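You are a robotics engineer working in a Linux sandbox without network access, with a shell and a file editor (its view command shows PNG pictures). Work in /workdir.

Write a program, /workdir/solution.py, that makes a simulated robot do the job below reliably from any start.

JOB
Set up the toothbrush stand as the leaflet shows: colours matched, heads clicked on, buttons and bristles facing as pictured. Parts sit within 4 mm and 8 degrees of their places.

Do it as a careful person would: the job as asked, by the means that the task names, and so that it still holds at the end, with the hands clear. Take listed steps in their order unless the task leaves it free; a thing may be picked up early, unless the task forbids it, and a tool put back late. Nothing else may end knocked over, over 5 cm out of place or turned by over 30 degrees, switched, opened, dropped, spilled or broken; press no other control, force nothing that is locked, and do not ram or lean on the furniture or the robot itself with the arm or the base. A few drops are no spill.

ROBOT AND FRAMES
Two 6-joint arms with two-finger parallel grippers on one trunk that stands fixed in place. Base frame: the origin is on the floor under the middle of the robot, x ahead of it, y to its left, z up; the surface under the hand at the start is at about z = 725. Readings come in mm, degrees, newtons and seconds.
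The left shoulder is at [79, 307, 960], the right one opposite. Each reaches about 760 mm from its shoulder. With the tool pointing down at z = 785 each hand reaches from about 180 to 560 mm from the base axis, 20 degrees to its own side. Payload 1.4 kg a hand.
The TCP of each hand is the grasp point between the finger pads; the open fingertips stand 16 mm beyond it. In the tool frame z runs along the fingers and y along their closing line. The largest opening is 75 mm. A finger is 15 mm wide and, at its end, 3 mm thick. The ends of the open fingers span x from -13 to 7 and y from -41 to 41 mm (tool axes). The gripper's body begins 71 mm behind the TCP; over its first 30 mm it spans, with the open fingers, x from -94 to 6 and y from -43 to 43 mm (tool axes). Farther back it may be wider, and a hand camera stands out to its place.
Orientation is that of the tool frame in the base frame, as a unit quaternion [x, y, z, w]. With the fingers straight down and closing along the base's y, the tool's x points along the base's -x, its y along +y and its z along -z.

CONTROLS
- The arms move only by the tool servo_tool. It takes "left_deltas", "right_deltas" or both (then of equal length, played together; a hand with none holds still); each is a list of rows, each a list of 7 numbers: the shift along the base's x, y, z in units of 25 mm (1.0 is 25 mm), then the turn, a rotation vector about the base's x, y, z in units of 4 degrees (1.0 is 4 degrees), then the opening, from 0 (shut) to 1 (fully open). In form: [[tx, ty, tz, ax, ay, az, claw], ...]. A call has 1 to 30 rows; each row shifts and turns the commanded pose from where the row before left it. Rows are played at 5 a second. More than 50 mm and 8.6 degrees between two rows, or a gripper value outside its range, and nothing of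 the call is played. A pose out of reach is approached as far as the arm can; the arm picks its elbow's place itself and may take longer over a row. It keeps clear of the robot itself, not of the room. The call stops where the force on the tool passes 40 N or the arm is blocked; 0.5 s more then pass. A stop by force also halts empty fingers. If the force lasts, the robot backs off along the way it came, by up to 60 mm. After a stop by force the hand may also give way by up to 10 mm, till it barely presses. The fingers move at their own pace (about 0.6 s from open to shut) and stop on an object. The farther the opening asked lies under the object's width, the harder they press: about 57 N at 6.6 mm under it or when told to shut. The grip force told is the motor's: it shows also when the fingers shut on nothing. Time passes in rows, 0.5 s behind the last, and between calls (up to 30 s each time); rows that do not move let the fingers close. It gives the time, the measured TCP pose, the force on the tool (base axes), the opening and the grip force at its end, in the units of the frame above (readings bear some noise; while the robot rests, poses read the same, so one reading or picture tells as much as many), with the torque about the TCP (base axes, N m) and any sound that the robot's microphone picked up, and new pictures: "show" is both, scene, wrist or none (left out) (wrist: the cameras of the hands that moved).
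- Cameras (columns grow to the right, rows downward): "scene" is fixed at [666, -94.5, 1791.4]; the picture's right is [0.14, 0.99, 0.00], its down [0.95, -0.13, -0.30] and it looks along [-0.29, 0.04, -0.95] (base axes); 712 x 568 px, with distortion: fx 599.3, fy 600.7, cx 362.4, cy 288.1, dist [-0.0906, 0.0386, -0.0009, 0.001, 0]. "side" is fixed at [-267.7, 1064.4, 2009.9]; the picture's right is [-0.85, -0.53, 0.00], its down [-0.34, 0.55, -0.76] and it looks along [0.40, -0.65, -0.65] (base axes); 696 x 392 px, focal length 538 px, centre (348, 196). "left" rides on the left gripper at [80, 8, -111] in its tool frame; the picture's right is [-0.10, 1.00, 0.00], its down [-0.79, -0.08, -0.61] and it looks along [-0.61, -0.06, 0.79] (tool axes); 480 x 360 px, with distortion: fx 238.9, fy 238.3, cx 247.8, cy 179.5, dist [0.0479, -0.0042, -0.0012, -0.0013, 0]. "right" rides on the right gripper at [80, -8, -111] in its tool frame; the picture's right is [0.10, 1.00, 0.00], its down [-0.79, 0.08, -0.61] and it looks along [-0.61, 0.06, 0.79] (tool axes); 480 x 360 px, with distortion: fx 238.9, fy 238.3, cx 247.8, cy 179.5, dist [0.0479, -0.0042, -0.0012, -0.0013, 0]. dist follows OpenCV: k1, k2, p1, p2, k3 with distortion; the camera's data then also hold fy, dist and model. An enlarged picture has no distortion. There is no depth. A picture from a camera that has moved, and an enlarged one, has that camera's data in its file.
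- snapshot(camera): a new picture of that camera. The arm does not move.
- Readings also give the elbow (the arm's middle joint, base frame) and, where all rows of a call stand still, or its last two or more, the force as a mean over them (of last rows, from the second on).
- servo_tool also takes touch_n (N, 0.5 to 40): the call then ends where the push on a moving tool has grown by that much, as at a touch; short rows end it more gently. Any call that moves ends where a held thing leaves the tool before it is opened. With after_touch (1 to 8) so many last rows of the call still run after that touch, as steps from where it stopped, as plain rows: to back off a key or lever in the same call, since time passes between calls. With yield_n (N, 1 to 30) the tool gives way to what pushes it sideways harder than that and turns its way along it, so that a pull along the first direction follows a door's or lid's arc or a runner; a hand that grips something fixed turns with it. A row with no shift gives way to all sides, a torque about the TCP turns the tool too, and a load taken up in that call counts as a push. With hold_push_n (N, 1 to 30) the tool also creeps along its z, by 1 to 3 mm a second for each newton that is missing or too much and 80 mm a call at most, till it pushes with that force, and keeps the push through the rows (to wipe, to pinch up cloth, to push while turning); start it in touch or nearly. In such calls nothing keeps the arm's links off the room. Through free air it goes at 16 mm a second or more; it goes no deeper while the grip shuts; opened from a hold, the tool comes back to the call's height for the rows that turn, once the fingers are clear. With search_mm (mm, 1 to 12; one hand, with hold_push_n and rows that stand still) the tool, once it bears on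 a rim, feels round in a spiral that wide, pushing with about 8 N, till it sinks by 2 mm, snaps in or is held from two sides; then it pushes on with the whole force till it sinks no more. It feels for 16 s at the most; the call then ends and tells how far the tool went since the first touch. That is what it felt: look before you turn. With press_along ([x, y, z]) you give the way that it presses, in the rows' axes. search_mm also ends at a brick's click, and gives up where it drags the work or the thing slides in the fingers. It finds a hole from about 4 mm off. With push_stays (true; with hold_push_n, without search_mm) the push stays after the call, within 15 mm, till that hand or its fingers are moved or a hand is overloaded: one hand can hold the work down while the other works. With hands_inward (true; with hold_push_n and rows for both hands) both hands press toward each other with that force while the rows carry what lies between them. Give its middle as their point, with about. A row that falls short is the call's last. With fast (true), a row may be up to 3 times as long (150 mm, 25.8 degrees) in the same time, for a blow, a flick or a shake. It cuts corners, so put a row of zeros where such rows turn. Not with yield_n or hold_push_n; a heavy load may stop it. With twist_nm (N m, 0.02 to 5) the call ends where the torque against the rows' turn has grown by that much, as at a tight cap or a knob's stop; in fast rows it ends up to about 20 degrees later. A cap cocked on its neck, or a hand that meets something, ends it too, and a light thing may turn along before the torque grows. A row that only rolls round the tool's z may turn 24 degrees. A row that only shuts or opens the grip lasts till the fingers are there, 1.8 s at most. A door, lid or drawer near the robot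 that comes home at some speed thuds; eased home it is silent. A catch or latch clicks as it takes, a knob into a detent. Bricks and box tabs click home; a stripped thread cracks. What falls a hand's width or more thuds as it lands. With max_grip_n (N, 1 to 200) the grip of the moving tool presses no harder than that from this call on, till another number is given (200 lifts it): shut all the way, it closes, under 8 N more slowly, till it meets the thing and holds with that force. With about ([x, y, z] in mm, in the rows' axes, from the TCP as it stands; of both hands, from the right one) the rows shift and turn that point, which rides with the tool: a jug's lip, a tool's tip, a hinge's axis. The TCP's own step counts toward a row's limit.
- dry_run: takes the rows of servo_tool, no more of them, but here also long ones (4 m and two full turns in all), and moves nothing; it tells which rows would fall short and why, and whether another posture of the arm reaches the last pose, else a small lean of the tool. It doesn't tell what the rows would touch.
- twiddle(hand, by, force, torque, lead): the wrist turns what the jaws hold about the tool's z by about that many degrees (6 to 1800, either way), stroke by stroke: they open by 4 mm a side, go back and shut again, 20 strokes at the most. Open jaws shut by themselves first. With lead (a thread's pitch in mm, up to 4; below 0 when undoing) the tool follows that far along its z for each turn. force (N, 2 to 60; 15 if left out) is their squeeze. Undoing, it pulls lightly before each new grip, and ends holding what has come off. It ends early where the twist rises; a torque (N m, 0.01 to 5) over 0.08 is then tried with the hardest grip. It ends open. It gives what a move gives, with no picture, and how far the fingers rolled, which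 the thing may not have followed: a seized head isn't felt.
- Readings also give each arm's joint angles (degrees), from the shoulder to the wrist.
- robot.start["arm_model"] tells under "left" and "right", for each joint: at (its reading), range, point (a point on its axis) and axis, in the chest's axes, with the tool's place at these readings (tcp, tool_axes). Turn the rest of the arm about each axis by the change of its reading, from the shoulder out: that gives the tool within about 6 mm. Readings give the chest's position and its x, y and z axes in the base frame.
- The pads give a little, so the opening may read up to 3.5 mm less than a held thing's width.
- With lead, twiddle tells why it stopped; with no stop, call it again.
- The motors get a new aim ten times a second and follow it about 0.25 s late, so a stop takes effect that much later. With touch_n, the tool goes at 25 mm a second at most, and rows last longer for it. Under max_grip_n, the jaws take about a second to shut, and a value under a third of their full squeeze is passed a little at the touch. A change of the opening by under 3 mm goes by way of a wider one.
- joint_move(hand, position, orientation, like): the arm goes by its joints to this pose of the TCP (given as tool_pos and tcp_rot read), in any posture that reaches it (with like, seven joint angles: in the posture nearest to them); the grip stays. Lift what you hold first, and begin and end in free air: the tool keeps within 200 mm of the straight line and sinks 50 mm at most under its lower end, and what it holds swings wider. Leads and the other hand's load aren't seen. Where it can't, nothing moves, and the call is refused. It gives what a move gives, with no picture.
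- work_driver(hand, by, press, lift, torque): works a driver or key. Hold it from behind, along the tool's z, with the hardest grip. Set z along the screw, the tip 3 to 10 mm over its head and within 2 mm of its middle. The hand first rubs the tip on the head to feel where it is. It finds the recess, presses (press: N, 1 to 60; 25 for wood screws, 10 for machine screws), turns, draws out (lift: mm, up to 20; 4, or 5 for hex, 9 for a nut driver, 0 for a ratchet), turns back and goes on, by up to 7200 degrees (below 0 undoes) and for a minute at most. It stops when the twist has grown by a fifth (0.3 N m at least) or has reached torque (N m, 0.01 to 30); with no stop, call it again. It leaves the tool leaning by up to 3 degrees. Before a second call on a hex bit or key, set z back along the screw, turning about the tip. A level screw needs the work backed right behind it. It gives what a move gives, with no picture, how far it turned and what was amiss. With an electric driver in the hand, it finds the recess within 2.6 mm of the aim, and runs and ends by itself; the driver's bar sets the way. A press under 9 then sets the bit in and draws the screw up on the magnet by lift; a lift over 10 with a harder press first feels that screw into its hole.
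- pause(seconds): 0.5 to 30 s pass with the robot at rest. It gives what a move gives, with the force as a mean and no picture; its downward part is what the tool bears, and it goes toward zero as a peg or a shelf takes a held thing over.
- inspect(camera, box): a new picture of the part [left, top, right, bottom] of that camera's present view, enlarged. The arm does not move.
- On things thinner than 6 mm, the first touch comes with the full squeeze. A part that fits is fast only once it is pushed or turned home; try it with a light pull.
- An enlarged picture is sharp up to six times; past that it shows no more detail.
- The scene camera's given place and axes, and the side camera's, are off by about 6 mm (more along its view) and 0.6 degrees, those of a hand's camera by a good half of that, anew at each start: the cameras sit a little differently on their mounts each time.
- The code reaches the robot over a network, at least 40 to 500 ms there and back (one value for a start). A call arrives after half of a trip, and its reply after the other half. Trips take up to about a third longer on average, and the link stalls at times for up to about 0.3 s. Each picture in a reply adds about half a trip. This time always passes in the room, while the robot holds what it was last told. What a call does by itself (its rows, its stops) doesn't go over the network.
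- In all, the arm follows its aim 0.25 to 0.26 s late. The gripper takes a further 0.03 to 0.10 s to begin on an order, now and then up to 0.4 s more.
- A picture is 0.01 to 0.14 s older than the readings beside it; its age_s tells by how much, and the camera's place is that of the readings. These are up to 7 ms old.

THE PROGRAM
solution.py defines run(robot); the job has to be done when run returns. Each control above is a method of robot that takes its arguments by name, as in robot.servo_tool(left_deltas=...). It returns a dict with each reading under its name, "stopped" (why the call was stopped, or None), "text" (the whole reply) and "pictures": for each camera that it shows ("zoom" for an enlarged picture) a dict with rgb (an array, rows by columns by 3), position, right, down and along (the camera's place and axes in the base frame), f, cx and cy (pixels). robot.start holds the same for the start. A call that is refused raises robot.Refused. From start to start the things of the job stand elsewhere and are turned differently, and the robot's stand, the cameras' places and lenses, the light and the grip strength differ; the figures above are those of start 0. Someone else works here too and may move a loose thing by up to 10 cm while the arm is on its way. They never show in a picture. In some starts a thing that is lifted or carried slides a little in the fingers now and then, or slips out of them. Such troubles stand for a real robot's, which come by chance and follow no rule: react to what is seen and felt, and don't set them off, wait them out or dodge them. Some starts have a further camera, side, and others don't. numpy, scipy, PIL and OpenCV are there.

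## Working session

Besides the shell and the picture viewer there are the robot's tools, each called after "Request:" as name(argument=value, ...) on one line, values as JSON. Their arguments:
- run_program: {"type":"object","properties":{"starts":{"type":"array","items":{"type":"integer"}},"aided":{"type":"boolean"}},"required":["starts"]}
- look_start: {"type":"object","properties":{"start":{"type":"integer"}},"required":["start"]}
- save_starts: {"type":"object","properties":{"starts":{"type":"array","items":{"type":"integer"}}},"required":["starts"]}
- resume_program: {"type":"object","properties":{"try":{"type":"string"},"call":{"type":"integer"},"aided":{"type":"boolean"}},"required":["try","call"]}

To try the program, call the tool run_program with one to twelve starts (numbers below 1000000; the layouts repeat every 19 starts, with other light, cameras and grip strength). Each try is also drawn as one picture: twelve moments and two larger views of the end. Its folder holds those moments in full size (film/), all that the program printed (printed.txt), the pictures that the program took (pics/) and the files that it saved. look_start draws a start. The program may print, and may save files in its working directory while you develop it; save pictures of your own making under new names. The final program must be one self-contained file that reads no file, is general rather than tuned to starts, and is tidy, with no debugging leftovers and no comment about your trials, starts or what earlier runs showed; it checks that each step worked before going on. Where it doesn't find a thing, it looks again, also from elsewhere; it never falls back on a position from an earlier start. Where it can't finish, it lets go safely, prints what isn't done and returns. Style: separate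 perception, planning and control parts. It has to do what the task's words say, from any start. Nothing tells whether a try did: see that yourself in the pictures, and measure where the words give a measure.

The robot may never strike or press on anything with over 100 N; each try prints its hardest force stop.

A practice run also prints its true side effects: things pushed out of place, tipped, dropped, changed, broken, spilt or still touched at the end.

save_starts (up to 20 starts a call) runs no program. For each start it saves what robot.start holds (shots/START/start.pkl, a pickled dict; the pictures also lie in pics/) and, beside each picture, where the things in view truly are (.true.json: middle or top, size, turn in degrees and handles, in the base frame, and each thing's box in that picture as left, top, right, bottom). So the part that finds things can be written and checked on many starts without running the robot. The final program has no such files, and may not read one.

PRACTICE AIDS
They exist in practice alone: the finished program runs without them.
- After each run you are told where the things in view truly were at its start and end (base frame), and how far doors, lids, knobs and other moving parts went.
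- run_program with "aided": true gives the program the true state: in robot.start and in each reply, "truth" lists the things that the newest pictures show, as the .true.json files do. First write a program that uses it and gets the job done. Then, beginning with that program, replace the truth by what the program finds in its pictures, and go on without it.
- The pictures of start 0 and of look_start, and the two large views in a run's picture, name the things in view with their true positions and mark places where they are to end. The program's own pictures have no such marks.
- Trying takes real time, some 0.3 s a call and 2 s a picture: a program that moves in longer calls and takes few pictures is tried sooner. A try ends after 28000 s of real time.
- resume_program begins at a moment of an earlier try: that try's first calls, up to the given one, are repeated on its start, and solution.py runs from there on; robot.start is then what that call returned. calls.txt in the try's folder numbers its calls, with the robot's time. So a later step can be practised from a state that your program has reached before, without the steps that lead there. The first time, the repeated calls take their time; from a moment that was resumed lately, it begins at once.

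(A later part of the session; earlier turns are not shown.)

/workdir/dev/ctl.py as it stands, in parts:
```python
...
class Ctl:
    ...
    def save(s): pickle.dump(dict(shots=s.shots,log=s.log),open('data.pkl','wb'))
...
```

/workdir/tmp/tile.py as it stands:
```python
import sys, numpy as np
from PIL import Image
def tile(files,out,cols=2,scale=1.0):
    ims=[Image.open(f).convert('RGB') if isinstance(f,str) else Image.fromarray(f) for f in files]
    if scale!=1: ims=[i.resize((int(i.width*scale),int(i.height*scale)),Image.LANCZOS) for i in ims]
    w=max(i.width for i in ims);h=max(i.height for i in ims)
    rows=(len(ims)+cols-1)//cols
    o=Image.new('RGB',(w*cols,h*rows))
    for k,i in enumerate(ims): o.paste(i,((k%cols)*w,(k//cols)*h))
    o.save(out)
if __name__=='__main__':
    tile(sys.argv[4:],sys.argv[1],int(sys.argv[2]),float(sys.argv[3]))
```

```bash
cd /workdir; cat src/80_worker.py
```

```text
# =====================================================================
# Control, part 2: the skills. Each checks its result and raises Trouble if
# it did not work.
# =====================================================================

SIDE = {'left': 1, 'right': -1}
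# Places of the left hand as (x, y, z, heading, tilt), above everything on the table; the right one mirrors them.
PARKED = (230, 500, 1030, 45, 20)
ROUND_VIEWS = [(330, 150, 1010, -25, 5), (300, 380, 1010, 10, 0), (321, 300, 1020, 0, 20)]
# For each kind: the height over its seat where the close fit begins, and how exactly (mm) it is brought there.
FITS = {'handle': (23, 1.0), 'dispenser': (23, 1.0), 'beaker': (5, 1.2), 'ring': (8, 0.7), 'head': (18, 0.6)}
PECKS = [(0, 0), (0, 0), (1.8, 0), (-1.8, 0), (0, 1.8), (0, -1.8), (3.4, 0), (-3.4, 0)]
HOME = 2.8                                  # a part pushed down to within this height is in its seat
CLICK_PUSH = 13.0


def posture(name, x, y, z, heading, tilt):
    return arm_joints(name, tool_pose((x, SIDE[name] * y, z), SIDE[name] * heading, tilt))[0]


class Worker:
    def __init__(self, robot):
        self.scene = Scene(robot.start)
        self.driver, self.hands, self.belief = Driver(robot, self.scene), self.scene.hands, self.scene.belief
        self.fixed_cameras = [camera for camera in self.scene.cameras if camera not in HANDS]
        self.clicked = set()
        for camera in ('scene', *HANDS):
            self.scene.see(camera, robot.start['pictures'][camera])

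    # ----- getting about -----

    def own_way(self, name, goal):
        hand = self.hands[name]
        return Space(self.scene, name).way(goal, hand.opening if hand.held else max(hand.opening, self.driver.claw[name]))

    def way(self, name, goal):
        """A way to a posture; the other arm is parked if there is none past it."""
        if np.isnan(goal).any():
            raise Trouble(f'a pose is out of the {name} arm\'s reach')
        way = self.own_way(name, goal)
        if way is None and (aside := self.own_way(OTHER[name], posture(OTHER[name], *PARKED))) is not None:
            self.driver.play({OTHER[name]: aside})
            way = self.own_way(name, goal)
        if way is None:
            raise Trouble(f'no free way for the {name} arm')
        return way

    def park(self, *names):
        for name in names:
            if np.abs(self.hands[name].joints - posture(name, *PARKED)).max() > 5:
                self.driver.play({name: self.way(name, posture(name, *PARKED))})

    def make_room(self, name, pose):
        """Parks the other arm if it is near this hand's work."""
        other, joints = self.hands[OTHER[name]], self.hands[name].joints_for(pose[None])
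        alone = Space(self.scene, name, *self.scene.known())
        if norm(other.pose[:3, 3] - pose[:3, 3]) < 220 or not alone.gaps(np.nan_to_num(joints), OPEN)[0] > FAR - 1:
            self.park(other.name)

    def approach(self, name, goal, watched):
        """Goes to a pose that depends on the watched things, and looks at them once more before it gets there."""
        hand = self.hands[name]
        for _ in range(3):
            pose, count = goal(), self.scene.count
            self.make_room(name, pose)
            way = self.way(name, hand.joints_for(pose))
            far = np.nonzero(norm(hand.frames_at(way)[-1][:, :3, 3] - pose[:3, 3]) > 70)[0]
            halt = far[-1] + 2 if len(far) else 0
            if halt:
                self.driver.play({name: way[:halt]})
                self.check_hold(name)
            self.driver.look(name)
            self.check_seen(watched, count)
            offset, rotation = gap_between(pose, goal())
            if norm(offset) < 14 and norm(rotation) < 6:
                rest = moved(hand.frames_at(way[halt:])[-1], offset)
                return self.driver.move(name, [*rest[:-1], goal()], 30)
            if norm(offset) > 40 or norm(rotation) > 25:
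                break
        raise Trouble('the work has moved')

    # ----- looking -----

    def look_around(self):
        """Both hands look over the whole table, and so do the fixed cameras."""
        if self.scene.edges is not None:
            self.park(*HANDS)
        for name, hand in self.hands.items():
            if not hand.held:
                self.driver.claw[name] = SHUT
        for view in (*ROUND_VIEWS, PARKED):
            self.driver.play({name: [posture(name, *view)] for name in HANDS}, 40)
            for camera in self.fixed_cameras if view is PARKED else HANDS:
                self.driver.look(camera)
        if not self.scene.things['leaflet'].known:
            self.scene.find_table()
            self.scene.find_leaflet()

    def look_over_table(self, thing):
        """With the arms aside, the scene camera goes over the table in enlarged pictures until it shows the thing."""
        self.park(*HANDS)
        self.driver.look('scene')
        tiles = [(x, y, TABLE_Z) for x in (300, 520, 740) for y in np.linspace(-520, 520, 5)]
        corners = np.array([(x, y, 0) for x in (-130, 130) for y in (-160, 160)])
        for middle in [np.r_[thing.pose[:2, 3], TABLE_Z], *sorted(tiles, key=lambda tile: norm(tile - thing.pose[:3, 3]))]:
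            if thing.lost:
                self.driver.look_closely('scene', middle + corners, search=True)

    def look_at(self, thing, points, ranges, wish):
        """Brings a free hand's camera to a clear view of points of the thing; gives the direction it looked from."""
        options = [(*viewpoint(self.scene, name, points, [thing], ranges, wish), name)
                   for name, hand in self.hands.items() if not hand.held]
        _, joints, name = cheapest(options)
        if joints is None:
            return None
        self.driver.claw[name] = OPEN
        self.driver.play({name: self.way(name, joints)})
        self.driver.look(name)
        if thing.known:
            self.driver.look_closely(name, thing.span(), search=True)
        return unit(self.scene.cameras[name].pose[:3, 3] - points.mean(0))

    def look_at_front(self, thing):
        mark = thing.solids[-1]
        front = unit(0.35 * UP - thing.pose[:3, 1])
        self.look_at(thing, apply(thing.pose, mark.points[::12] * (1, 1.2, 1)), (150, 300), lambda ways: 12 * (1 - ways @ front))

    def second_view(self, name, points, shown):
        """Has the other hand's camera watch the points from across this hand's line of sight."""
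        other, cameras, middle = OTHER[name], self.scene.cameras, points.mean(0)
        first = unit((cameras[name].pose[:3, 3] - middle) * (1, 1, 0))
        second = cameras[other].pose[:3, 3] - middle
        share = self.scene.clear_share(other, cameras[other].pose, points, self.scene.solids(*shown))
        if share < 0.6 or norm(second) > 520 or abs(unit(second) @ first) > 0.7:
            joints = viewpoint(self.scene, other, points, shown, (260, 520),
                               lambda ways: 2 * np.square(ways @ first) + np.square(ways[:, 2]))[1]
            way = None if joints is None else Space(self.scene, other).way(joints, OPEN)
            if way is None:
                return []
            self.driver.claw[other] = OPEN
            self.driver.play({other: way})
        self.driver.look(other)
        return [other]

    def check_seen(self, things, since):
        for thing in things:
            if thing.lost and thing.missed > since:
                raise Trouble(f'the {thing.name} is not where it was')

    def align(self, name, goal, cameras, focus, tolerance, height, tries):
        """Looks closely and corrects until the tool is within the tolerance sideways, and in height."""
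        hand = self.hands[name]
        for attempt in range(tries + 1):
            for camera in cameras:
                self.driver.look_closely(camera, focus())
            offset, rotation = gap_between(hand.pose, goal())
            if norm(offset) > 16 or norm(rotation) > 15:
                raise Trouble('the work has shifted')
            if attempt == tries or (norm(offset[:2]) < tolerance and abs(offset[2]) < height and norm(rotation) < 1.5):
                return
            self.driver.move(name, [goal()], 3)

    # ----- taking -----

    def check_hold(self, name):
        hand = self.hands[name]
        if hand.held and hand.opening < GRIPS[hand.held.kind][0] - 8:
            raise Trouble(f'the {hand.held.name} is no longer in the fingers')

    def reach(self, thing, name, goal):
        """Brings the tool to a pose on a thing along its own z, by sight; goal gives it for a distance back."""
        count = self.scene.count

        def focus():
            return thing.span() if thing.kind != 'stand' else apply(goal(), 30 * np.vstack([np.eye(3), -np.eye(3)]))

        self.approach(name, lambda: goal(BACK_OFF), [thing])
        try:
            self.driver.look(name)
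            self.align(name, lambda: goal(BACK_OFF), [name], focus, 2.5, 5, 2)
            if thing.lost or thing.seen <= count:
                thing.missed = self.scene.count
                raise Trouble(f'the {thing.name} is not where it was')
            self.driver.move(name, [goal(BACK_OFF / 2), goal(8)], 8)
            self.align(name, lambda: goal(8), [name], focus, 1.8, 3, 1)
            self.driver.move(name, [goal()], 2.5)
            self.align(name, goal, [name], focus, 1.2, 1.3 if thing.radius < 10 or thing.lying else 3, 2)
            self.check_seen([thing], count)
        except Trouble:
            self.withdraw(name)
            raise

    def grasp(self, thing, name, grasp):
        """Closes the fingers on a thing with the tool at this pose in its frame."""
        hand, (width, opening, *_), planned = self.hands[name], GRIPS[thing.kind], thing.pose
        any_yaw = thing.round or thing.lying or not thing.faced

        def goal(back=0.0):
            return (unturned(thing.pose, planned) if any_yaw else thing.pose) @ grasp @ shift(z=-back)

        self.driver.claw[name] = opening
        self.reach(thing, name, goal)
        if not -8 < self.driver.grip(name, SHUT) - width < 4:
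            self.belief.loosen(thing, thing.slack())
            self.driver.grip(name, opening)
            self.withdraw(name)
            raise Trouble(f'the fingers did not close well on the {thing.name}')
        self.belief.hang(thing, hand)
        self.belief.loosen(thing, thing.slack() / 16)
        hand.held = thing

    def take(self, thing, name, grasp):
        self.grasp(thing, name, grasp)
        self.clicked.discard(thing)
        start = self.hands[name].pose
        self.driver.move(name, [moved(start, LIFT * part * UP) for part in (0.3, 0.6, 1)], 6)
        self.check_hold(name)
        self.belief.loosen(thing, thing.slack() / 16)
        self.driver.look_closely(name, thing.span())

    def withdraw(self, name):
        """Draws the fingers back from between things."""
        hand = self.hands[name]
        postures = hand.joints_for(hand.pose @ shift(z=-np.linspace(0, BACK_OFF, 7)[1:]))
        self.driver.play({name: postures[np.isfinite(strain(postures))]}, 10)

    # ----- setting down -----

    def relax(self, name):
        """Takes all push off the tool."""
        self.driver.play({name: [self.hands[name].joints]}, 8, free=False)

    def release(self, name, place):
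        """Lets go of a thing that rests at a place, and looks whether it stays there."""
        hand = self.hands[name]
        thing = hand.held
        self.relax(name)
        self.belief.hang(thing, place.base)
        self.belief.loosen(thing, spread(1.5, 2.5, 2, 4))
        if place.base:
            self.belief.pin(thing, place.base, unturned(place.local, thing.local), spread(0.4, 0.8, 0.8, 1e3))
        elif not thing.lying:
            self.scene.settle(thing)
        hand.held, thing.missed = None, self.scene.count
        thing.seen = min(thing.seen, thing.missed - 1)
        self.driver.grip(name, GRIPS[thing.kind][1])
        self.withdraw(name)
        self.driver.look(name)
        self.driver.look_closely(name, thing.span())

    def put(self, thing, place):
        name, hand = thing.parent.name, thing.parent
        planned = place.pose @ inverse(thing.local)
        any_yaw = thing.round or not thing.faced or lean_of(place.pose) > 45

        def goal(height, aside=(0, 0, 0)):
            pose = unturned(place.pose, planned @ thing.local) if any_yaw else place.pose
            return moved(pose @ inverse(thing.local), height * (pose[:3, 2] if place.base else UP) + aside)

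        self.belief.loosen(thing, thing.slack() / 9)
        self.approach(name, lambda: goal(place.depth + 22), [place.base] if place.base else [])
        self.check_hold(name)
        self.belief.loosen(thing, thing.slack() / 9)
        self.driver.look(name)
        if place.base is None:
            self.align(name, lambda: goal(22), [name], thing.span, 6, 6, 1)
            self.driver.move(name, [goal(8)], 5)
            self.driver.move(name, [goal(-2)], 2, free=False)
        else:
            try:
                self.insert(thing, place, goal)
            except Trouble:
                rise = max((goal(place.depth + 12) - hand.pose)[2, 3], 0)
                self.driver.move(name, [moved(hand.pose, rise * part * UP) for part in (0.3, 0.6, 1)], 6)
                raise
        self.release(name, place)

    def insert(self, thing, place, goal):
        """Lowers the held thing into its seat. Where it bears on the rim, it is lifted and tried again beside."""
        name, (gate, tolerance) = thing.parent.name, FITS[thing.kind]
        hand, count, cameras = self.hands[name], self.scene.count, [name]

        def height():
            return (inverse(place.pose) @ thing.pose)[2, 3]

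        def focus():
            reach = thing.radius + 5
            seat = apply(place.pose, np.array([(x, y, -12) for x in (-reach, reach) for y in (-reach, reach)]))
            return np.vstack([thing.span(high=30), seat])

        if thing.kind in FRONTS:
            self.driver.look_closely(name, thing.span())
        if thing.kind in ('ring', 'head'):
            points = np.vstack([apply(place.pose, np.outer((-20, -10, 0, 8, 16), UP)), thing.pose[:3, 3]])
            cameras = self.second_view(name, points, [thing, place.base]) + cameras
        if gate < place.depth - 1:
            self.driver.move(name, [goal(place.depth + 8)], 6)
            self.align(name, lambda: goal(place.depth + 8), cameras, focus, 2 * tolerance, 4, 3)
        forward, inside = unit(np.cross(hand.pose[:3, 1], UP)), max(gate - 5.5, gate / 2)
        self.driver.heard = ''
        for along, across in PECKS:
            aside = along * forward + across * np.cross(UP, forward)
            self.driver.move(name, [goal(gate + 6.5, aside)], 5)
            self.align(name, lambda: goal(gate + 6.5, aside), cameras, focus, tolerance, 3, 4)
            self.check_seen([place.base], count)
            self.driver.move(name, [goal(gate, aside), goal(max(gate - 10, -2), aside)], 2.5, free=False)
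            if height() > inside:
                self.driver.move(name, [goal(max(gate - 10, 0), aside)], 4, force=-2.5 * UP, free=False)
            self.check_hold(name)
            if height() < inside and self.press_home(thing, lambda height: goal(height, aside), height):
                return
            self.relax(name)
            self.driver.move(name, [moved(hand.pose, (gate + 6.5 - height()) * UP)], 5, free=False)
            self.belief.loosen(thing, thing.slack() / 16)
        raise Trouble(f'the {thing.name} does not go into its seat')

    def press_home(self, thing, goal, height):
        """Pushes a part that has entered its seat all the way down; a head, until it clicks."""
        name = thing.parent.name
        if height() > HOME:
            self.driver.move(name, [goal(0 if thing.kind == 'head' else -2)], 4, free=False)
        for push in (CLICK_PUSH, 1.5 * CLICK_PUSH) if thing.kind == 'head' else (3, 6):
            if 'snap' in self.driver.heard or (thing.kind != 'head' and height() < HOME):
                break
            self.driver.move(name, [goal(0)], 4, force=-push * UP, free=False)
        self.check_hold(name)
        if 'snap' not in self.driver.heard and height() > HOME:
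            return False
        self.clicked.add(thing)
        return True

    # ----- turning, drawing and sliding -----

    def twist(self, thing, seat, name, grasp, angle):
        """Turns a part in its seat by an angle at most toward its front, and presses a loose head home."""
        self.grasp(thing, name, grasp)
        try:
            wanted = np.clip(yaw_of(inverse(thing.pose) @ seat.pose), -abs(angle) - 5, abs(angle) + 5)
            poses = thing.pose @ turn('z', np.linspace(0, wanted, int(abs(wanted) / 5) + 2)[1:]) @ inverse(thing.local)
            self.driver.move(name, poses, 4, free=False)
            if thing not in self.clicked:
                self.driver.heard, pose = '', unturned(seat.pose, thing.pose) @ inverse(thing.local)
                self.press_home(thing, lambda height: moved(pose, height * UP), lambda: (inverse(seat.pose) @ thing.pose)[2, 3])
        finally:
            self.release(name, seat)

    def draw_in(self, ring, name, pose, way):
        """Sets the shut fingertips into a ring and draws it over the table."""
        hand, start = self.hands[name], ring.pose[:3, 3]
        self.driver.claw[name] = SHUT
        self.reach(ring, name, lambda back=0.0: moved(pose, ring.pose[:3, 3] - start + (back + 4) * UP))
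        self.belief.hang(ring, hand)
        pressed = moved(hand.pose, -7 * UP)
        try:
            self.driver.move(name, [pressed], 2, free=False)
            self.driver.move(name, [moved(pressed, part * way) for part in np.linspace(0.1, 1, 10)], 5, free=False)
        finally:
            self.belief.hang(ring, None)
            self.belief.loosen(ring, 4 * ring.slack() + np.diag(spread(0, 8, 3, 0) ** 2))
            self.scene.settle(ring)
            self.driver.move(name, [moved(hand.pose, BACK_OFF * part * UP) for part in (0.3, 0.6, 1)], 6)
        self.driver.look(name)

    def slide(self, name, grasp, goal):
        """Slides the stand over the table to a table pose."""
        stand, hand = self.scene.things['stand'], self.hands[name]
        self.grasp(stand, name, grasp)
        try:
            for _ in range(2):
                poses = sweep(table_pose(stand.pose), goal, 13)
                self.driver.move(name, poses[1:] @ inverse(poses[0]) @ hand.pose, 12, free=False)
                self.belief.loosen(stand, stand.slack() / 4)
                self.driver.look(name)
                miss = goal - table_pose(stand.pose)
                if norm(miss[:2]) < 12 and abs(wrap(miss[2])) < 5:
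                    break
        finally:
            self.release(name, Place(None, stand.pose))

    def recover(self):
        """After trouble: notes what is no longer in the fingers."""
        for name, hand in self.hands.items():
            if hand.held and self.driver.grip(name, SHUT) < GRIPS[hand.held.kind][0] - 8:
                self.belief.reset(hand.held, None, shift(*hand.pose[:2, 3], TABLE_Z), np.zeros(6))
                hand.held.known, hand.held = False, None
```

```bash
cd /workdir; cat src/90_job.py; cat dev/tracer.py dev/harness.py dev/show.sh
```

```text
# =====================================================================
# The job: the leaflet's steps in their order, each checked by sight.
# =====================================================================

YAW_LIMIT, YAW_DOUBT = 4.0, 2.3             # degrees by which a front may be off, and to which that must be known


class Job:
    def __init__(self, robot):
        self.worker = Worker(robot)
        self.scene, self.things = self.worker.scene, self.worker.scene.things
        self.seats = {thing: seat for step in leaflet_steps(self.things) for thing, seat in step.items()}
        self.given_up = set()

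    # ----- what is done -----

    def in_seat(self, thing):
        """Whether the part is in or on its seat, whichever way it faces."""
        seat = self.seats[thing]
        if thing.lost or seat.base.lost or isinstance(thing.parent, Hand):
            return False
        error = inverse(seat.pose) @ thing.pose
        return norm(error[:2, 3]) < 3.5 and abs(error[2, 3]) < (12 if thing.kind == 'head' else 3.5) and lean_of(error) < 7

    def seated(self, thing):
        if not self.in_seat(thing) or (thing.kind == 'head' and thing not in self.worker.clicked):
            return False
        return thing.round or (thing.faced and abs(yaw_of(inverse(self.seats[thing].pose) @ thing.pose)) < YAW_LIMIT)

    def open_parts(self):
        return [thing for thing in self.seats if not self.seated(thing)]

    # ----- looking -----

    def find(self, thing):
        """Looks again, from ever other sides, until it is known where the thing is."""
        tried = [np.array([1.0, 0, 0])]

        def look_there():
            points = apply(thing.pose, np.array([solid.centre for solid in thing.solids]))
            way = self.worker.look_at(thing, points, (250, 420), lambda ways: 1.5 * (ways @ np.transpose(tried)).max(1)
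                                      + 20 * np.maximum(0.65 - ways[:, 2], 0))
            tried.extend([] if way is None else [way])

        def look_over():
            self.scene.belief.hang(thing, None)
            self.worker.look_over_table(thing)

        ways = [look_over, look_there, self.worker.look_around, look_there, look_there]
        if not thing.seen:
            ways = [look_over, self.worker.look_around]
        for look in [look_there] * (thing.known + (thing.parent is not None)) + ways:
            if thing.lost:
                look()
        if thing.lost:
            thing.known = False
            raise Trouble(f'the {thing.name} is not to be found')

    def find_front(self, thing):
        """Looks at a standing part from its sides until its button or bristles show."""
        tried = [np.array([1.0, 0, 0])]
        for _ in range(4):
            if not thing.faced and not thing.lost:
                way = self.worker.look_at(thing, apply(thing.pose, thing.solids[-1].centre[None] * UP), (150, 320),
                                          lambda ways: 3 * (ways @ np.transpose(tried)).max(1) + 2 * ways[:, 2] ** 2)
                tried.extend([] if way is None else [way])

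    def check_front(self, thing):
        """Makes sure which way a part in its seat faces."""
        self.find_front(thing)
        for _ in range(2):
            if thing.faced and self.scene.belief.doubt(thing, self.things['stand'])[5, 5] > (YAW_DOUBT * DEG) ** 2:
                self.worker.look_at_front(thing)

    # ----- acting -----

    def carry(self, thing, seat, keep_clear=np.zeros((0, 3))):
        """One move of a part: into its seat, or to a spot on the table."""
        if not isinstance(thing.parent, Hand):
            transfer = Transfer(self.scene, thing, seat, keep_clear)
            cost, *taking = transfer.taking()
            if np.isfinite(cost):
                self.worker.take(thing, *taking)
            elif thing.kind == 'ring' and np.isfinite((drawing := transfer.drawing())[0]):
                return self.worker.draw_in(thing, *drawing[1:])
            else:
                raise Trouble(f'the hands can\'t bring the {thing.name} to its place')
        transfer = Transfer(self.scene, thing, seat, keep_clear)
        cost, place = transfer.setting()
        if not np.isfinite(cost):
            cost, place = transfer.laying() if thing.lying else Transfer(self.scene, thing, None, keep_clear).setting()
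        if not np.isfinite(cost):
            raise Trouble(f'no place for the {thing.name}')
        self.worker.put(thing, place)

    def advance(self, thing):
        """Looks at how things stand and makes the next move for this part; True once none is needed."""
        seat = self.seats[thing]
        for each in (self.things['stand'], seat.base, *self.scene.known(), thing):
            if each.lost and not isinstance(each.parent, Hand):
                self.find(each)
        if self.in_seat(thing):
            if thing.parent is not seat.base:
                self.scene.belief.hang(thing, seat.base)
            if not thing.round:
                self.check_front(thing)
            if self.seated(thing):
                return True
            cost, *twisting = Transfer(self.scene, thing, seat).twisting()
            if not np.isfinite(cost) or not thing.faced:
                raise Trouble(f'the {thing.name} can\'t be turned to face the right way')
            self.worker.twist(thing, seat, *twisting)
        else:
            if not isinstance(thing.parent, Hand) and not thing.lying:
                self.find_front(thing)
            self.carry(thing, seat)
        self.worker.driver.look('scene')
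        return False

    def persist(self, act):
        """Acts until the act reports success; after trouble the next attempt begins from what is seen then."""
        troubles = []
        for _ in range(16):
            try:
                if act():
                    return True
            except Trouble as trouble:
                print(f'Trouble: {trouble}.')
                self.worker.recover()
                troubles.append(str(trouble))
                if troubles.count(str(trouble)) > (1 if 'found' in str(trouble) else 3):
                    break
                self.worker.driver.look('scene')
        return False

    def arrange_stand(self):
        """Slides the stand to where the hands reach its seats, if that is worth it."""
        for thing in self.things.values():
            if thing.kind != 'leaflet' and thing.lost:
                self.find(thing)
        self.put_down()
        for thing in self.scene.known('handle'):
            self.find_front(thing)
        slides = Slides(self.scene, self.seats, self.open_parts())
        path = slides.best()
        for start, goal, in_the_way in path:
            for thing in in_the_way:
                self.carry(thing, None, slides.swept(path))
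            cost, name, grasp = slides.grasp(start, goal)
            if not np.isfinite(cost):
                raise Trouble('the stand can\'t be gripped')
            self.worker.slide(name, grasp, slides.places[goal])
        return True

    def put_down(self):
        """Sets what the hands still hold on a free spot of the table."""
        for hand in self.worker.hands.values():
            if hand.held:
                self.carry(hand.held, None)
        return True

    def fit_all(self):
        for thing, seat in self.seats.items():
            ready = seat.base.known and (seat.base not in self.seats or self.in_seat(seat.base))
            if ready and thing not in self.given_up and not self.persist(lambda: self.advance(thing)):
                self.given_up.add(thing)
                self.persist(self.put_down)

    def inspect(self):
        """Doubts all that was fitted, and looks at it anew with the arms aside."""
        self.worker.park(*HANDS)
        for thing in self.seats:
            if self.in_seat(thing):
                self.scene.belief.loosen(thing, spread(0.3, 0.5, 0.3, 3))
        self.worker.driver.look('scene')
        self.worker.driver.look_closely('scene', np.vstack([thing.span() for thing in (self.things['stand'], *self.seats)]))
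        return True

    def run(self):
        self.worker.look_around()
        self.persist(self.arrange_stand)
        self.fit_all()
        self.persist(self.inspect)
        self.fit_all()
        self.persist(lambda: self.worker.park(*HANDS) or True)
        left = ', '.join(thing.name for thing in self.open_parts())
        print(f'Not done: {left}.' if left else 'The stand is set up.')


def run(robot):
    Job(robot).run()
"Development tracing of the worker."
from harness import *
def wrap_method(cls,name,before=None,after=None):
    f=getattr(cls,name)
    def g(self,*a,**k):
        if before: before(self,*a,**k)
        t=time.process_time()
        try: r=f(self,*a,**k)
        except S.Trouble as e:
            if not getattr(e,'told',0): log('TROUBLE in',name,':',e); e.told=1
            raise
        if after: after(self,r,time.process_time()-t,*a,**k)
        return r
    setattr(cls,name,g)
def describe(g):
    y=g[:3,1]; hd=np.arctan2(y[1],y[0])/DEG-90; z=(turn('z',-hd)@g)[:3,2]; return f"hd{wrap(hd):.0f} t{np.arctan2(z[0],-z[2])/DEG:.0f} at{g[:3,3].round()}"
def rel(sc,a,pose,base):
    P=inverse(pose)@a.pose; C=np.sqrt(np.diag(sc.belief.doubt(a,base)))
    return f"rel {P[:3,3].round(1)} rot {(to_twist(P)[3:]/DEG).round(1)} sd {C[:3].round(1)} {C[5]/DEG:.1f}"
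def where(t): return f"{apply(t.pose,t.middle[None])[0].round()} lean{lean_of(t.pose):.0f} y{yaw_of(t.pose):.0f}"+(' LOST' if t.lost else '')+('' if t.faced else ' unfaced')
def install():
    W=S.Worker; S.print=lambda *a:(log(*a),builtins.print(*a))
    wrap_method(S.Transfer,'taking',after=lambda s,r,t:log(f'PLAN {s.thing.name} {r[0]:.1f} {r[1]}',describe(s.thing.pose@r[2]) if r[1] else '',f'{t:.0f}s',where(s.thing) if s.thing.lying else ''))
    wrap_method(S.Transfer,'setting',after=lambda s,r,t:log(f'  set {r[0]:.1f}',r[1] and (r[1].base and r[1].base.name,describe(r[1].pose@inverse(s.thing.local)),round(yaw_of(r[1].local))),f'{t:.0f}s'))
    wrap_method(S.Transfer,'laying',after=lambda s,r,t:log(f'  LAY {r[0]:.1f}',r[1] and describe(r[1].pose@inverse(s.thing.local)),f'{t:.0f}s'))
    wrap_method(S.Transfer,'twisting',after=lambda s,r,t:log(f'TWIST {s.thing.name} {r[0]:.1f} {r[1]} by {r[3]:.1f}',describe(s.thing.pose@r[2]),true_of(s.thing)))
    wrap_method(S.Transfer,'drawing',after=lambda s,r,t:log(f'DRAW {r[0]:.1f} {r[1]}',r[2][:3].round(2).tolist()))
    wrap_method(S.Slides,'best',after=lambda s,r,t:log(f'SLIDES job {s.jobs[0]:.1f}',s.places[0].round(),[(s.places[b].round(),round(s.jobs[b],1),[x.name for x in g]) for a,b,g in r],f'{t:.0f}s'))
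    wrap_method(S.Space,'way',after=lambda s,r,t,*a:log('   way',s.hand.name,None if r is None else len(r),f'{t:.1f}s') if r is None or t>4 else None)
    wrap_method(W,'look_around',after=lambda s,r,t:log('AROUND lost:',[x.name for x in s.scene.things.values() if x.lost]))
    wrap_method(W,'look_over_table',after=lambda s,r,t,th:log('OVER',th.name,where(th),true_of(th)))
    wrap_method(W,'look_at',after=lambda s,r,t,th,*a:log('LOOK AT',th.name,r if r is None else (th.pose[:3,:3].T@r).round(2),where(th),f'sd {np.sqrt(s.belief.doubt(th,s.scene.things["stand"])[5,5])/DEG:.1f}',true_of(th)))
    wrap_method(W,'second_view',after=lambda s,r,t,*a:log('   second view',r,[describe(s.hands[n].pose) for n in r]))
    wrap_method(W,'grasp',after=lambda s,r,t,th,n,g:log('  gripped',th.name,'w',s.hands[n].opening,'in hand',(inverse(g)@inverse(th.local))[:3,3].round(1) if not th.round else ''))
    wrap_method(W,'take',after=lambda s,r,t,th,n,g:log('  lifted',describe(inverse(th.local)),'plan',describe(g),true_of(th)))
    def put_before(s,th,pl): G.put=(th,pl)
    def put_after(s,r,t,th,pl,*a): log('  PUT',th.name,rel(s.scene,th,pl.pose,pl.base),'LOST' if th.lost else '',true_of(th)); G.put=None
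    G.put=None; wrap_method(W,'put',put_before,put_after); wrap_method(W,'twist',None,put_after)
    def moved_(d,r,t,name,poses,pace,**k):
        if pace>8 or not G.put or d.scene.hands[name].held is None: return
        th,pl=G.put; log('    move',rel(d.scene,th,pl.pose,pl.base),'push',-k.get('force',np.zeros(3))[2],'F',d.reply[name+'_force'],d.heard)
    wrap_method(S.Driver,'move',after=moved_)
    def aligned(s,r,t,name,goal,*a):
        o,q=gap_between(s.hands[name].pose,goal()); log('    aligned',o.round(1),q.round(1),rel(s.scene,G.put[0],G.put[1].pose,G.put[1].base) if G.put else '')
    wrap_method(W,'align',after=aligned)
    wrap_method(W,'slide',before=lambda s,n,g,goal:log('SLIDE',n,describe(g),goal.round()),after=lambda s,r,t,n,g,goal:log('  slid to',S.table_pose(s.scene.things['stand'].pose).round(),true_of(s.scene.things['stand'])))
    wrap_method(W,'draw_in',after=lambda s,r,t,th,*a:log('  drawn to',where(th),true_of(th)))
    wrap_method(S.Job,'inspect',after=lambda s,r,t:log('INSPECT',[x.name for x in s.open_parts()]))
    for n in ('approach','insert','way','recover'): wrap_method(W,n)
def run(robot):
    robot=begin(robot); install(); t=time.process_time()
    try: S.run(robot)
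    except Exception: log(traceback.format_exc()); print(traceback.format_exc())
    log('END cpu',round(time.process_time()-t))
if __name__=='__main__':
    os.makedirs('/workdir/tmp/replay',exist_ok=True); os.chdir('/workdir/tmp/replay')
    try: run(Replay('/workdir/runs/'+sys.argv[1]))
    except Replay.End as e: print(e)
"Development wrapper: records calls, draws overlays, logs."
import sys; sys.path.insert(0,'/workdir/dev')
from load import *
import time,traceback,builtins
class Rec:
    def __init__(s,robot):
        s.r=robot; s.start=robot.start; s.Refused=robot.Refused; s.f=open('calls.pkl','wb'); s.n=0; s.clock=0; s.last=robot.start
        s._keep('start',{},robot.start)
    def _keep(s,name,k,r):
        q=dict(r); q['pictures']={c:dict(p,rgb=cv2.imencode('.png',p['rgb'])[1]) for c,p in (r.get('pictures') or {}).items()}
        pickle.dump((name,k,q),s.f); s.f.flush()
    def __getattr__(s,name):
        def call(**k):
            if s.clock>G.cap: raise RuntimeError('dev time cap')
            r=getattr(s.r,name)(**k); s.n+=1; s._keep(name,k,r); s.last=r; s.clock=r.get('clock',s.clock)
            if name=='servo_tool':
                extra=[l for l in r['text'].split('\n') if l.split(':')[0] not in s.start and 'allow' not in l and 'mean force' not in l and not l.startswith(('truth','stops so far'))]
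                if extra or r['stopped']: log('   !!',r['stopped'] or '',extra)
            return r
        return call
class Replay:
    class Refused(Exception): pass
    class End(BaseException): pass
    def __init__(s,folder):
        s.f=open(folder+'/calls.pkl','rb'); s.n=s.clock=0; s.start=s.last=s._next('start')
    def _next(s,name):
        try: n,k,r=pickle.load(s.f)
        except EOFError: raise s.End('end')
        if n!=name: raise s.End(f'deviates at {s.n}: {name} for {n}')
        for p in r['pictures'].values(): p['rgb']=cv2.imdecode(p['rgb'],1)
        return r
    def __getattr__(s,name):
        def call(**k): s.n+=1; s.last=s._next(name); s.clock=s.last.get('clock',s.clock); return s.last
        return call
G=types.SimpleNamespace(robot=None,file=None,matches=[],draw=True,verbose=True,cap=2000)
def log(*a):
    r=G.robot; print(f"[{r.n} {r.clock:.0f}s]",*a,file=G.file,flush=True)
def patch():
    M=S.Match; follow=S.Scene._follow; see=S.Scene.see
    class Spy(M):
        def __init__(m,view,solids,pose,doubt,others):
            M.__init__(m,view,solids,pose,doubt,others); m.pose=pose@from_twist(m.twist); G.matches.append(m)
    S.Match=Spy
    def f(sc,view,thing):
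        G.matches=[]; follow(sc,view,thing)
        ms=[m for m in G.matches if m.count]
        if ms:
            m=max(ms,key=lambda m:m.support); G.items.append((m,m.pose))
            G.notes.append(f"{(thing.label or '')[:2]}{thing.kind[:4]}:{m.count}/{m.support:.2f}/{m.surprise:.0f}"+('w' if m is not ms[0] else '')+('' if thing.seen==sc.count else ' MISS' if thing.missed==sc.count else ' -'))
    S.Scene._follow=f
    def s(sc,name,picture,enlarged=False,**k):
        G.items=[];G.notes=[]; v=see(sc,name,picture,enlarged,**k)
        if v is not None:
            if G.verbose: log('      see',name,'z' if enlarged else '',' '.join(G.notes))
            if G.draw: Image.fromarray(overlay(v,G.items,1.5 if not enlarged else 1)).save(f'ov/{G.robot.n:04d}_{name}.jpg',quality=88)
        return v
    S.Scene.see=s
def begin(robot):
    if not isinstance(robot,Replay): open('source.py','w').write(source())
    G.robot=robot if isinstance(robot,Replay) else Rec(robot); G.file=open('log.txt','w'); os.makedirs('ov',exist_ok=True); patch(); return G.robot
def true_of(thing,reply=None):
    key={'stand':'toothbrush stand','holder':'handle holder','rack':'brush head rack','dispenser':'toothpaste dispenser','beaker':'rinsing beaker','handle':'toothbrush handle','ring':'marker ring','head':'brush head'}[thing.kind]
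    T=(reply or G.robot.last).get('truth') or []
    T=T['things'] if isinstance(T,dict) else T
    c=[t for t in T if t['name']==key]
    if not c: return None
    t=min(c,key=lambda t:norm(np.array(t['centre'])-apply(thing.pose,thing.middle[None])[0]))
    return {k:t[k] for k in ('centre','yaw','tilt','foot_top_z')}
#!/bin/bash
# show.sh run from to : compact log between call numbers
awk -v a=$2 -v b=$3 '{n=substr($1,2)+0} n>=a && n<=b' /workdir/runs/$1/log.txt | grep -v "stops so far" | sed -e "s/{'centre': /{/; s/'foot_top_z': //; s/'yaw': /y/; s/'tilt': /t/; s/  */ /g; s/np.float64//g"
```

```bash
cd /workdir; dev/show.sh 015_start21 325 352; ls runs/015_start21/ov | sed -n '1,1000p' | grep -E "^03(4|5)"
```

```text
[325 721s] see left z puhand:52/0.81/0 orhand:56/0.86/0 rack:36/1.00/0 grhand:35/1.00/0 grring:60/0.98/0 stan:17/0.88/1 - fihead:26/1.00/1 orring:38/0.79/0 puring:23/1.00/0
[326 721s] see right z beak:120/0.98/1 grhand:43/1.00/0 grring:66/0.98/0 orhand:14/1.00/0 - orring:34/1.00/0 fihead:30/1.00/0
[327 725s] move rel [ 0.5 0.8 25.1] rot [ 0.1 0.2 -0. ] sd [0.3 0.9 0.3] 2.9 push -0.0 F [-0.5, 0.9, -0.8] 
[328 725s] see left z orhand:55/0.87/0 puhand:58/0.79/1w rack:36/1.00/0 grhand:33/1.00/0 grring:59/0.98/0 stan:17/0.88/1 - fihead:22/0.95/1 orring:38/0.82/0 puring:23/1.00/0
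[329 725s] see right z beak:120/0.99/1 grhand:43/1.00/1 grring:66/0.97/0 orhand:14/1.00/0 - orring:34/1.00/0 fihead:30/1.00/0
[330 729s] move rel [ 0.6 0. 25.4] rot [-0.1 0.1 -0.2] sd [0.3 0.9 0.2] 2.9 push -0.0 F [-0.1, 0.1, -1.0] 
[331 729s] see left z orhand:55/0.85/0 puhand:54/0.81/0 rack:35/1.00/0 grhand:33/1.00/0 grring:60/0.98/0 stan:17/0.94/1 - fihead:29/0.97/1 orring:38/0.79/0w puring:23/1.00/0
[332 729s] see right z beak:120/0.99/2 grhand:43/1.00/0 grring:66/0.98/0 orhand:15/1.00/0 - orring:35/1.00/0 fihead:30/1.00/0
[332 729s] aligned [-0.7 1.2 -0.8] [-0.1 0.1 0.2] rel [ 0.6 1.2 25.3] rot [ 0. 0.2 -0.2] sd [0.2 0.3 0.2] 2.9
[333 734s] move rel [-2.4 -0. 13.1] rot [-0.2 0.4 0.3] sd [0.5 1. 0.5] 2.9 push -0.0 F [-0.4, 0.8, 1.8] 
[334 736s] move rel [-0.3 0.5 11.2] rot [-0.3 -0. 0.4] sd [0.6 1.1 0.5] 2.9 push 2.5 F [0.4, -0.4, 2.8] 
[335 738s] move rel [-3.6 1.7 6.9] rot [0.1 0.8 0.2] sd [0.6 1.1 0.6] 2.9 push -0.0 F [-0.2, 0.3, 2.6] 
[336 742s] !! ['heard: snap']
[336 742s] move rel [ 0.7 -0.8 -2.8] rot [-0.5 -0.9 0.5] sd [0.8 1.2 0.7] 2.9 push 13.0 F [-0.3, 0.1, 13.0] heard: snap
[340 748s] see right disp:137/0.99/2 orhand:88/0.99/4 grhand:84/1.00/0 beak:79/1.00/0 rack:55/1.00/1 puhand:56/1.00/0 stan:39/1.00/1 fihead:45/1.00/0 sehead:31/0.84/0 thhead:30/0.87/0 puring:30/0.93/0 orring:27/0.89/0 grring:10/0.80/0 -
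[341 748s] see right z beak:120/0.98/2 fihead:97/1.00/0 orhand:18/1.00/0 - orring:44/1.00/0 grhand:13/1.00/0 - grring:38/0.92/2
[341 748s] PUT first head rel [-0.1 -0. -0.2] rot [-0.1 -0. 0.7] sd [0.2 0.4 0.4] 4.9 {[377.0, 61.0, 903.0], y-121.0, t0, [867.0, 938.0]}
[342 748s] see scene stan:184/0.90/2 disp:134/0.96/0 orhand:65/0.97/0 grhand:63/0.98/0 beak:57/0.95/1 rack:53/0.96/1 puhand:49/0.94/0 hold:111/1.00/0 sehead:27/0.89/0w fihead:28/0.93/0 thhead:27/0.93/0 puring:10/0.90/0 - orring:9/0.78/0 -
[344 761s] see right beak:98/1.00/1 disp:94/1.00/1 grhand:43/1.00/1 fihead:54/1.00/1 hold:31/1.00/0 orring:15/1.00/0 - grring:10/0.80/0 -
[345 761s] see right z beak:50/0.98/4 fihead:107/0.99/1 grhand:13/1.00/0 - grring:39/0.97/2
[345 761s] LOOK AT first head [ 0.17 -0.9 0.41] [377. 56. 903.] lean0 y-117 sd 4.8 {[377.0, 61.0, 903.0], y-121.0, t0, [867.0, 938.0]}
[347 771s] see right disp:140/1.00/4 beak:77/1.00/0 grhand:69/1.00/0 orhand:38/1.00/1 puhand:25/1.00/0 rack:14/1.00/0 - fihead:36/1.00/0 thhead:35/0.89/2w sehead:29/0.83/2w puring:29/0.93/0 orring:27/0.89/0 grring:10/0.80/0 -
[348 771s] see right z beak:110/0.98/1 fihead:77/1.00/0 orhand:16/1.00/0 - grring:40/0.97/1 orring:37/1.00/0 grhand:8/1.00/0 -
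[348 771s] LOOK AT first head [ 0.12 -0.95 0.29] [377. 57. 903.] lean0 y-117 sd 4.8 {[377.0, 61.0, 903.0], y-121.0, t0, [867.0, 938.0]}
[348 771s] PLAN second head 0.9 right hd27 t20 at[ 448. -239. 758.] 1s 
[351 784s] see right disp:104/0.89/1 beak:63/0.98/1 rack:47/1.00/3 thhead:88/0.89/0 sehead:80/0.79/0w stan:13/1.00/0 -
0340_right.jpg
0341_right.jpg
0342_scene.jpg
0344_right.jpg
0345_right.jpg
0347_right.jpg
0348_right.jpg
0351_right.jpg
0353_right.jpg
0354_right.jpg
0356_right.jpg
0358_right.jpg
```

```bash
cd /workdir; cat dev/load.py; cat dev/ed.py; ls runs | tail -30; du -sh runs; df -h /workdir | tail -1
```

```text
import os; os.environ['OMP_NUM_THREADS']=os.environ['OPENBLAS_NUM_THREADS']='1'
import glob,sys,types,os
sys.path.insert(0,'/workdir/tmp')
def source(): return ''.join(open(f).read() for f in sorted(glob.glob('/workdir/src/*.py')))
S=types.ModuleType('S'); sys.modules['S']=S
for f in sorted(glob.glob('/workdir/src/*.py')): exec(compile(open(f).read(),f,'exec'),S.__dict__)
globals().update({k:v for k,v in S.__dict__.items() if not k.startswith('__')})
import pickle,json
from PIL import Image
from tile import tile
np.set_printoptions(precision=2,suppress=True,linewidth=200)
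def overlay(view,items,k=2):
    "items: (match,pose)"
    im=cv2.resize(view.rgb.astype('u1'),None,fx=k,fy=k,interpolation=cv2.INTER_CUBIC)
    for m,pose in items:
        if not m.count: continue
        px=view.project(apply(pose,m.outline.points))
        for p,f in zip(px,m.found):
            cv2.circle(im,tuple(int(v) for v in ((p+.5)*k-.5)*16),12,(0,255,255) if f else (255,0,0),-1,cv2.LINE_AA,4)
    return im
SHOW=dict(wood=(200,160,110),green=(0,200,0),orange=(255,100,0),purple=(160,0,220),yellow=(255,255,0),teal=(0,160,160),blue=(0,0,255),white=(255,255,255),sky=(130,200,255),slate=(80,80,120),black=(20,20,20))
def classes(v): return (sum(v.share[c][...,None]*np.float32(k) for c,k in SHOW.items())+(1-sum(v.share[c] for c in SHOW))[...,None]*np.float32((255,0,130))).astype('u1')
def sub(path, old, new):
    s=open(path).read(); assert s.count(old)==1,(path,old,s.count(old))
    open(path,'w').write(s.replace(old,new))
def between(path, start, end, new):
    s=open(path).read(); a=s.index(start); b=s.index(end,a) if end else len(s)
    open(path,'w').write(s[:a]+new+s[b:])
006_start15
006_start7
008_start0
008_start1
008_start13
008_start14
008_start2
008_start3
008_start4
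008_start5
008_start6
008_start7
008_start8
008_start9
009_start0
010_start0
011_start0
012_start0
012_start10
012_start17
012_start19
013_start21
013_start30
013_start36
013_start38
014_start0
015_start21
015_start30
015_start33
015_start38
2.4G	runs
/dev/vda        252G  4.2G   77G   6% /
```

```bash
cd /workdir; python3 -c "
from PIL import Image
a=[Image.open(f'runs/015_start21/ov/{n}_right.jpg') for n in ('0345','0348')]
print([i.size for i in a])
W=sum(i.width for i in a); o=Image.new('RGB',(W,a[0].height)); x=0
for i in a: o.paste(i,(x,0)); x+=i.width
o.save('tmp/v.png')"
```

```text
[(480, 358), (480, 358)]
```

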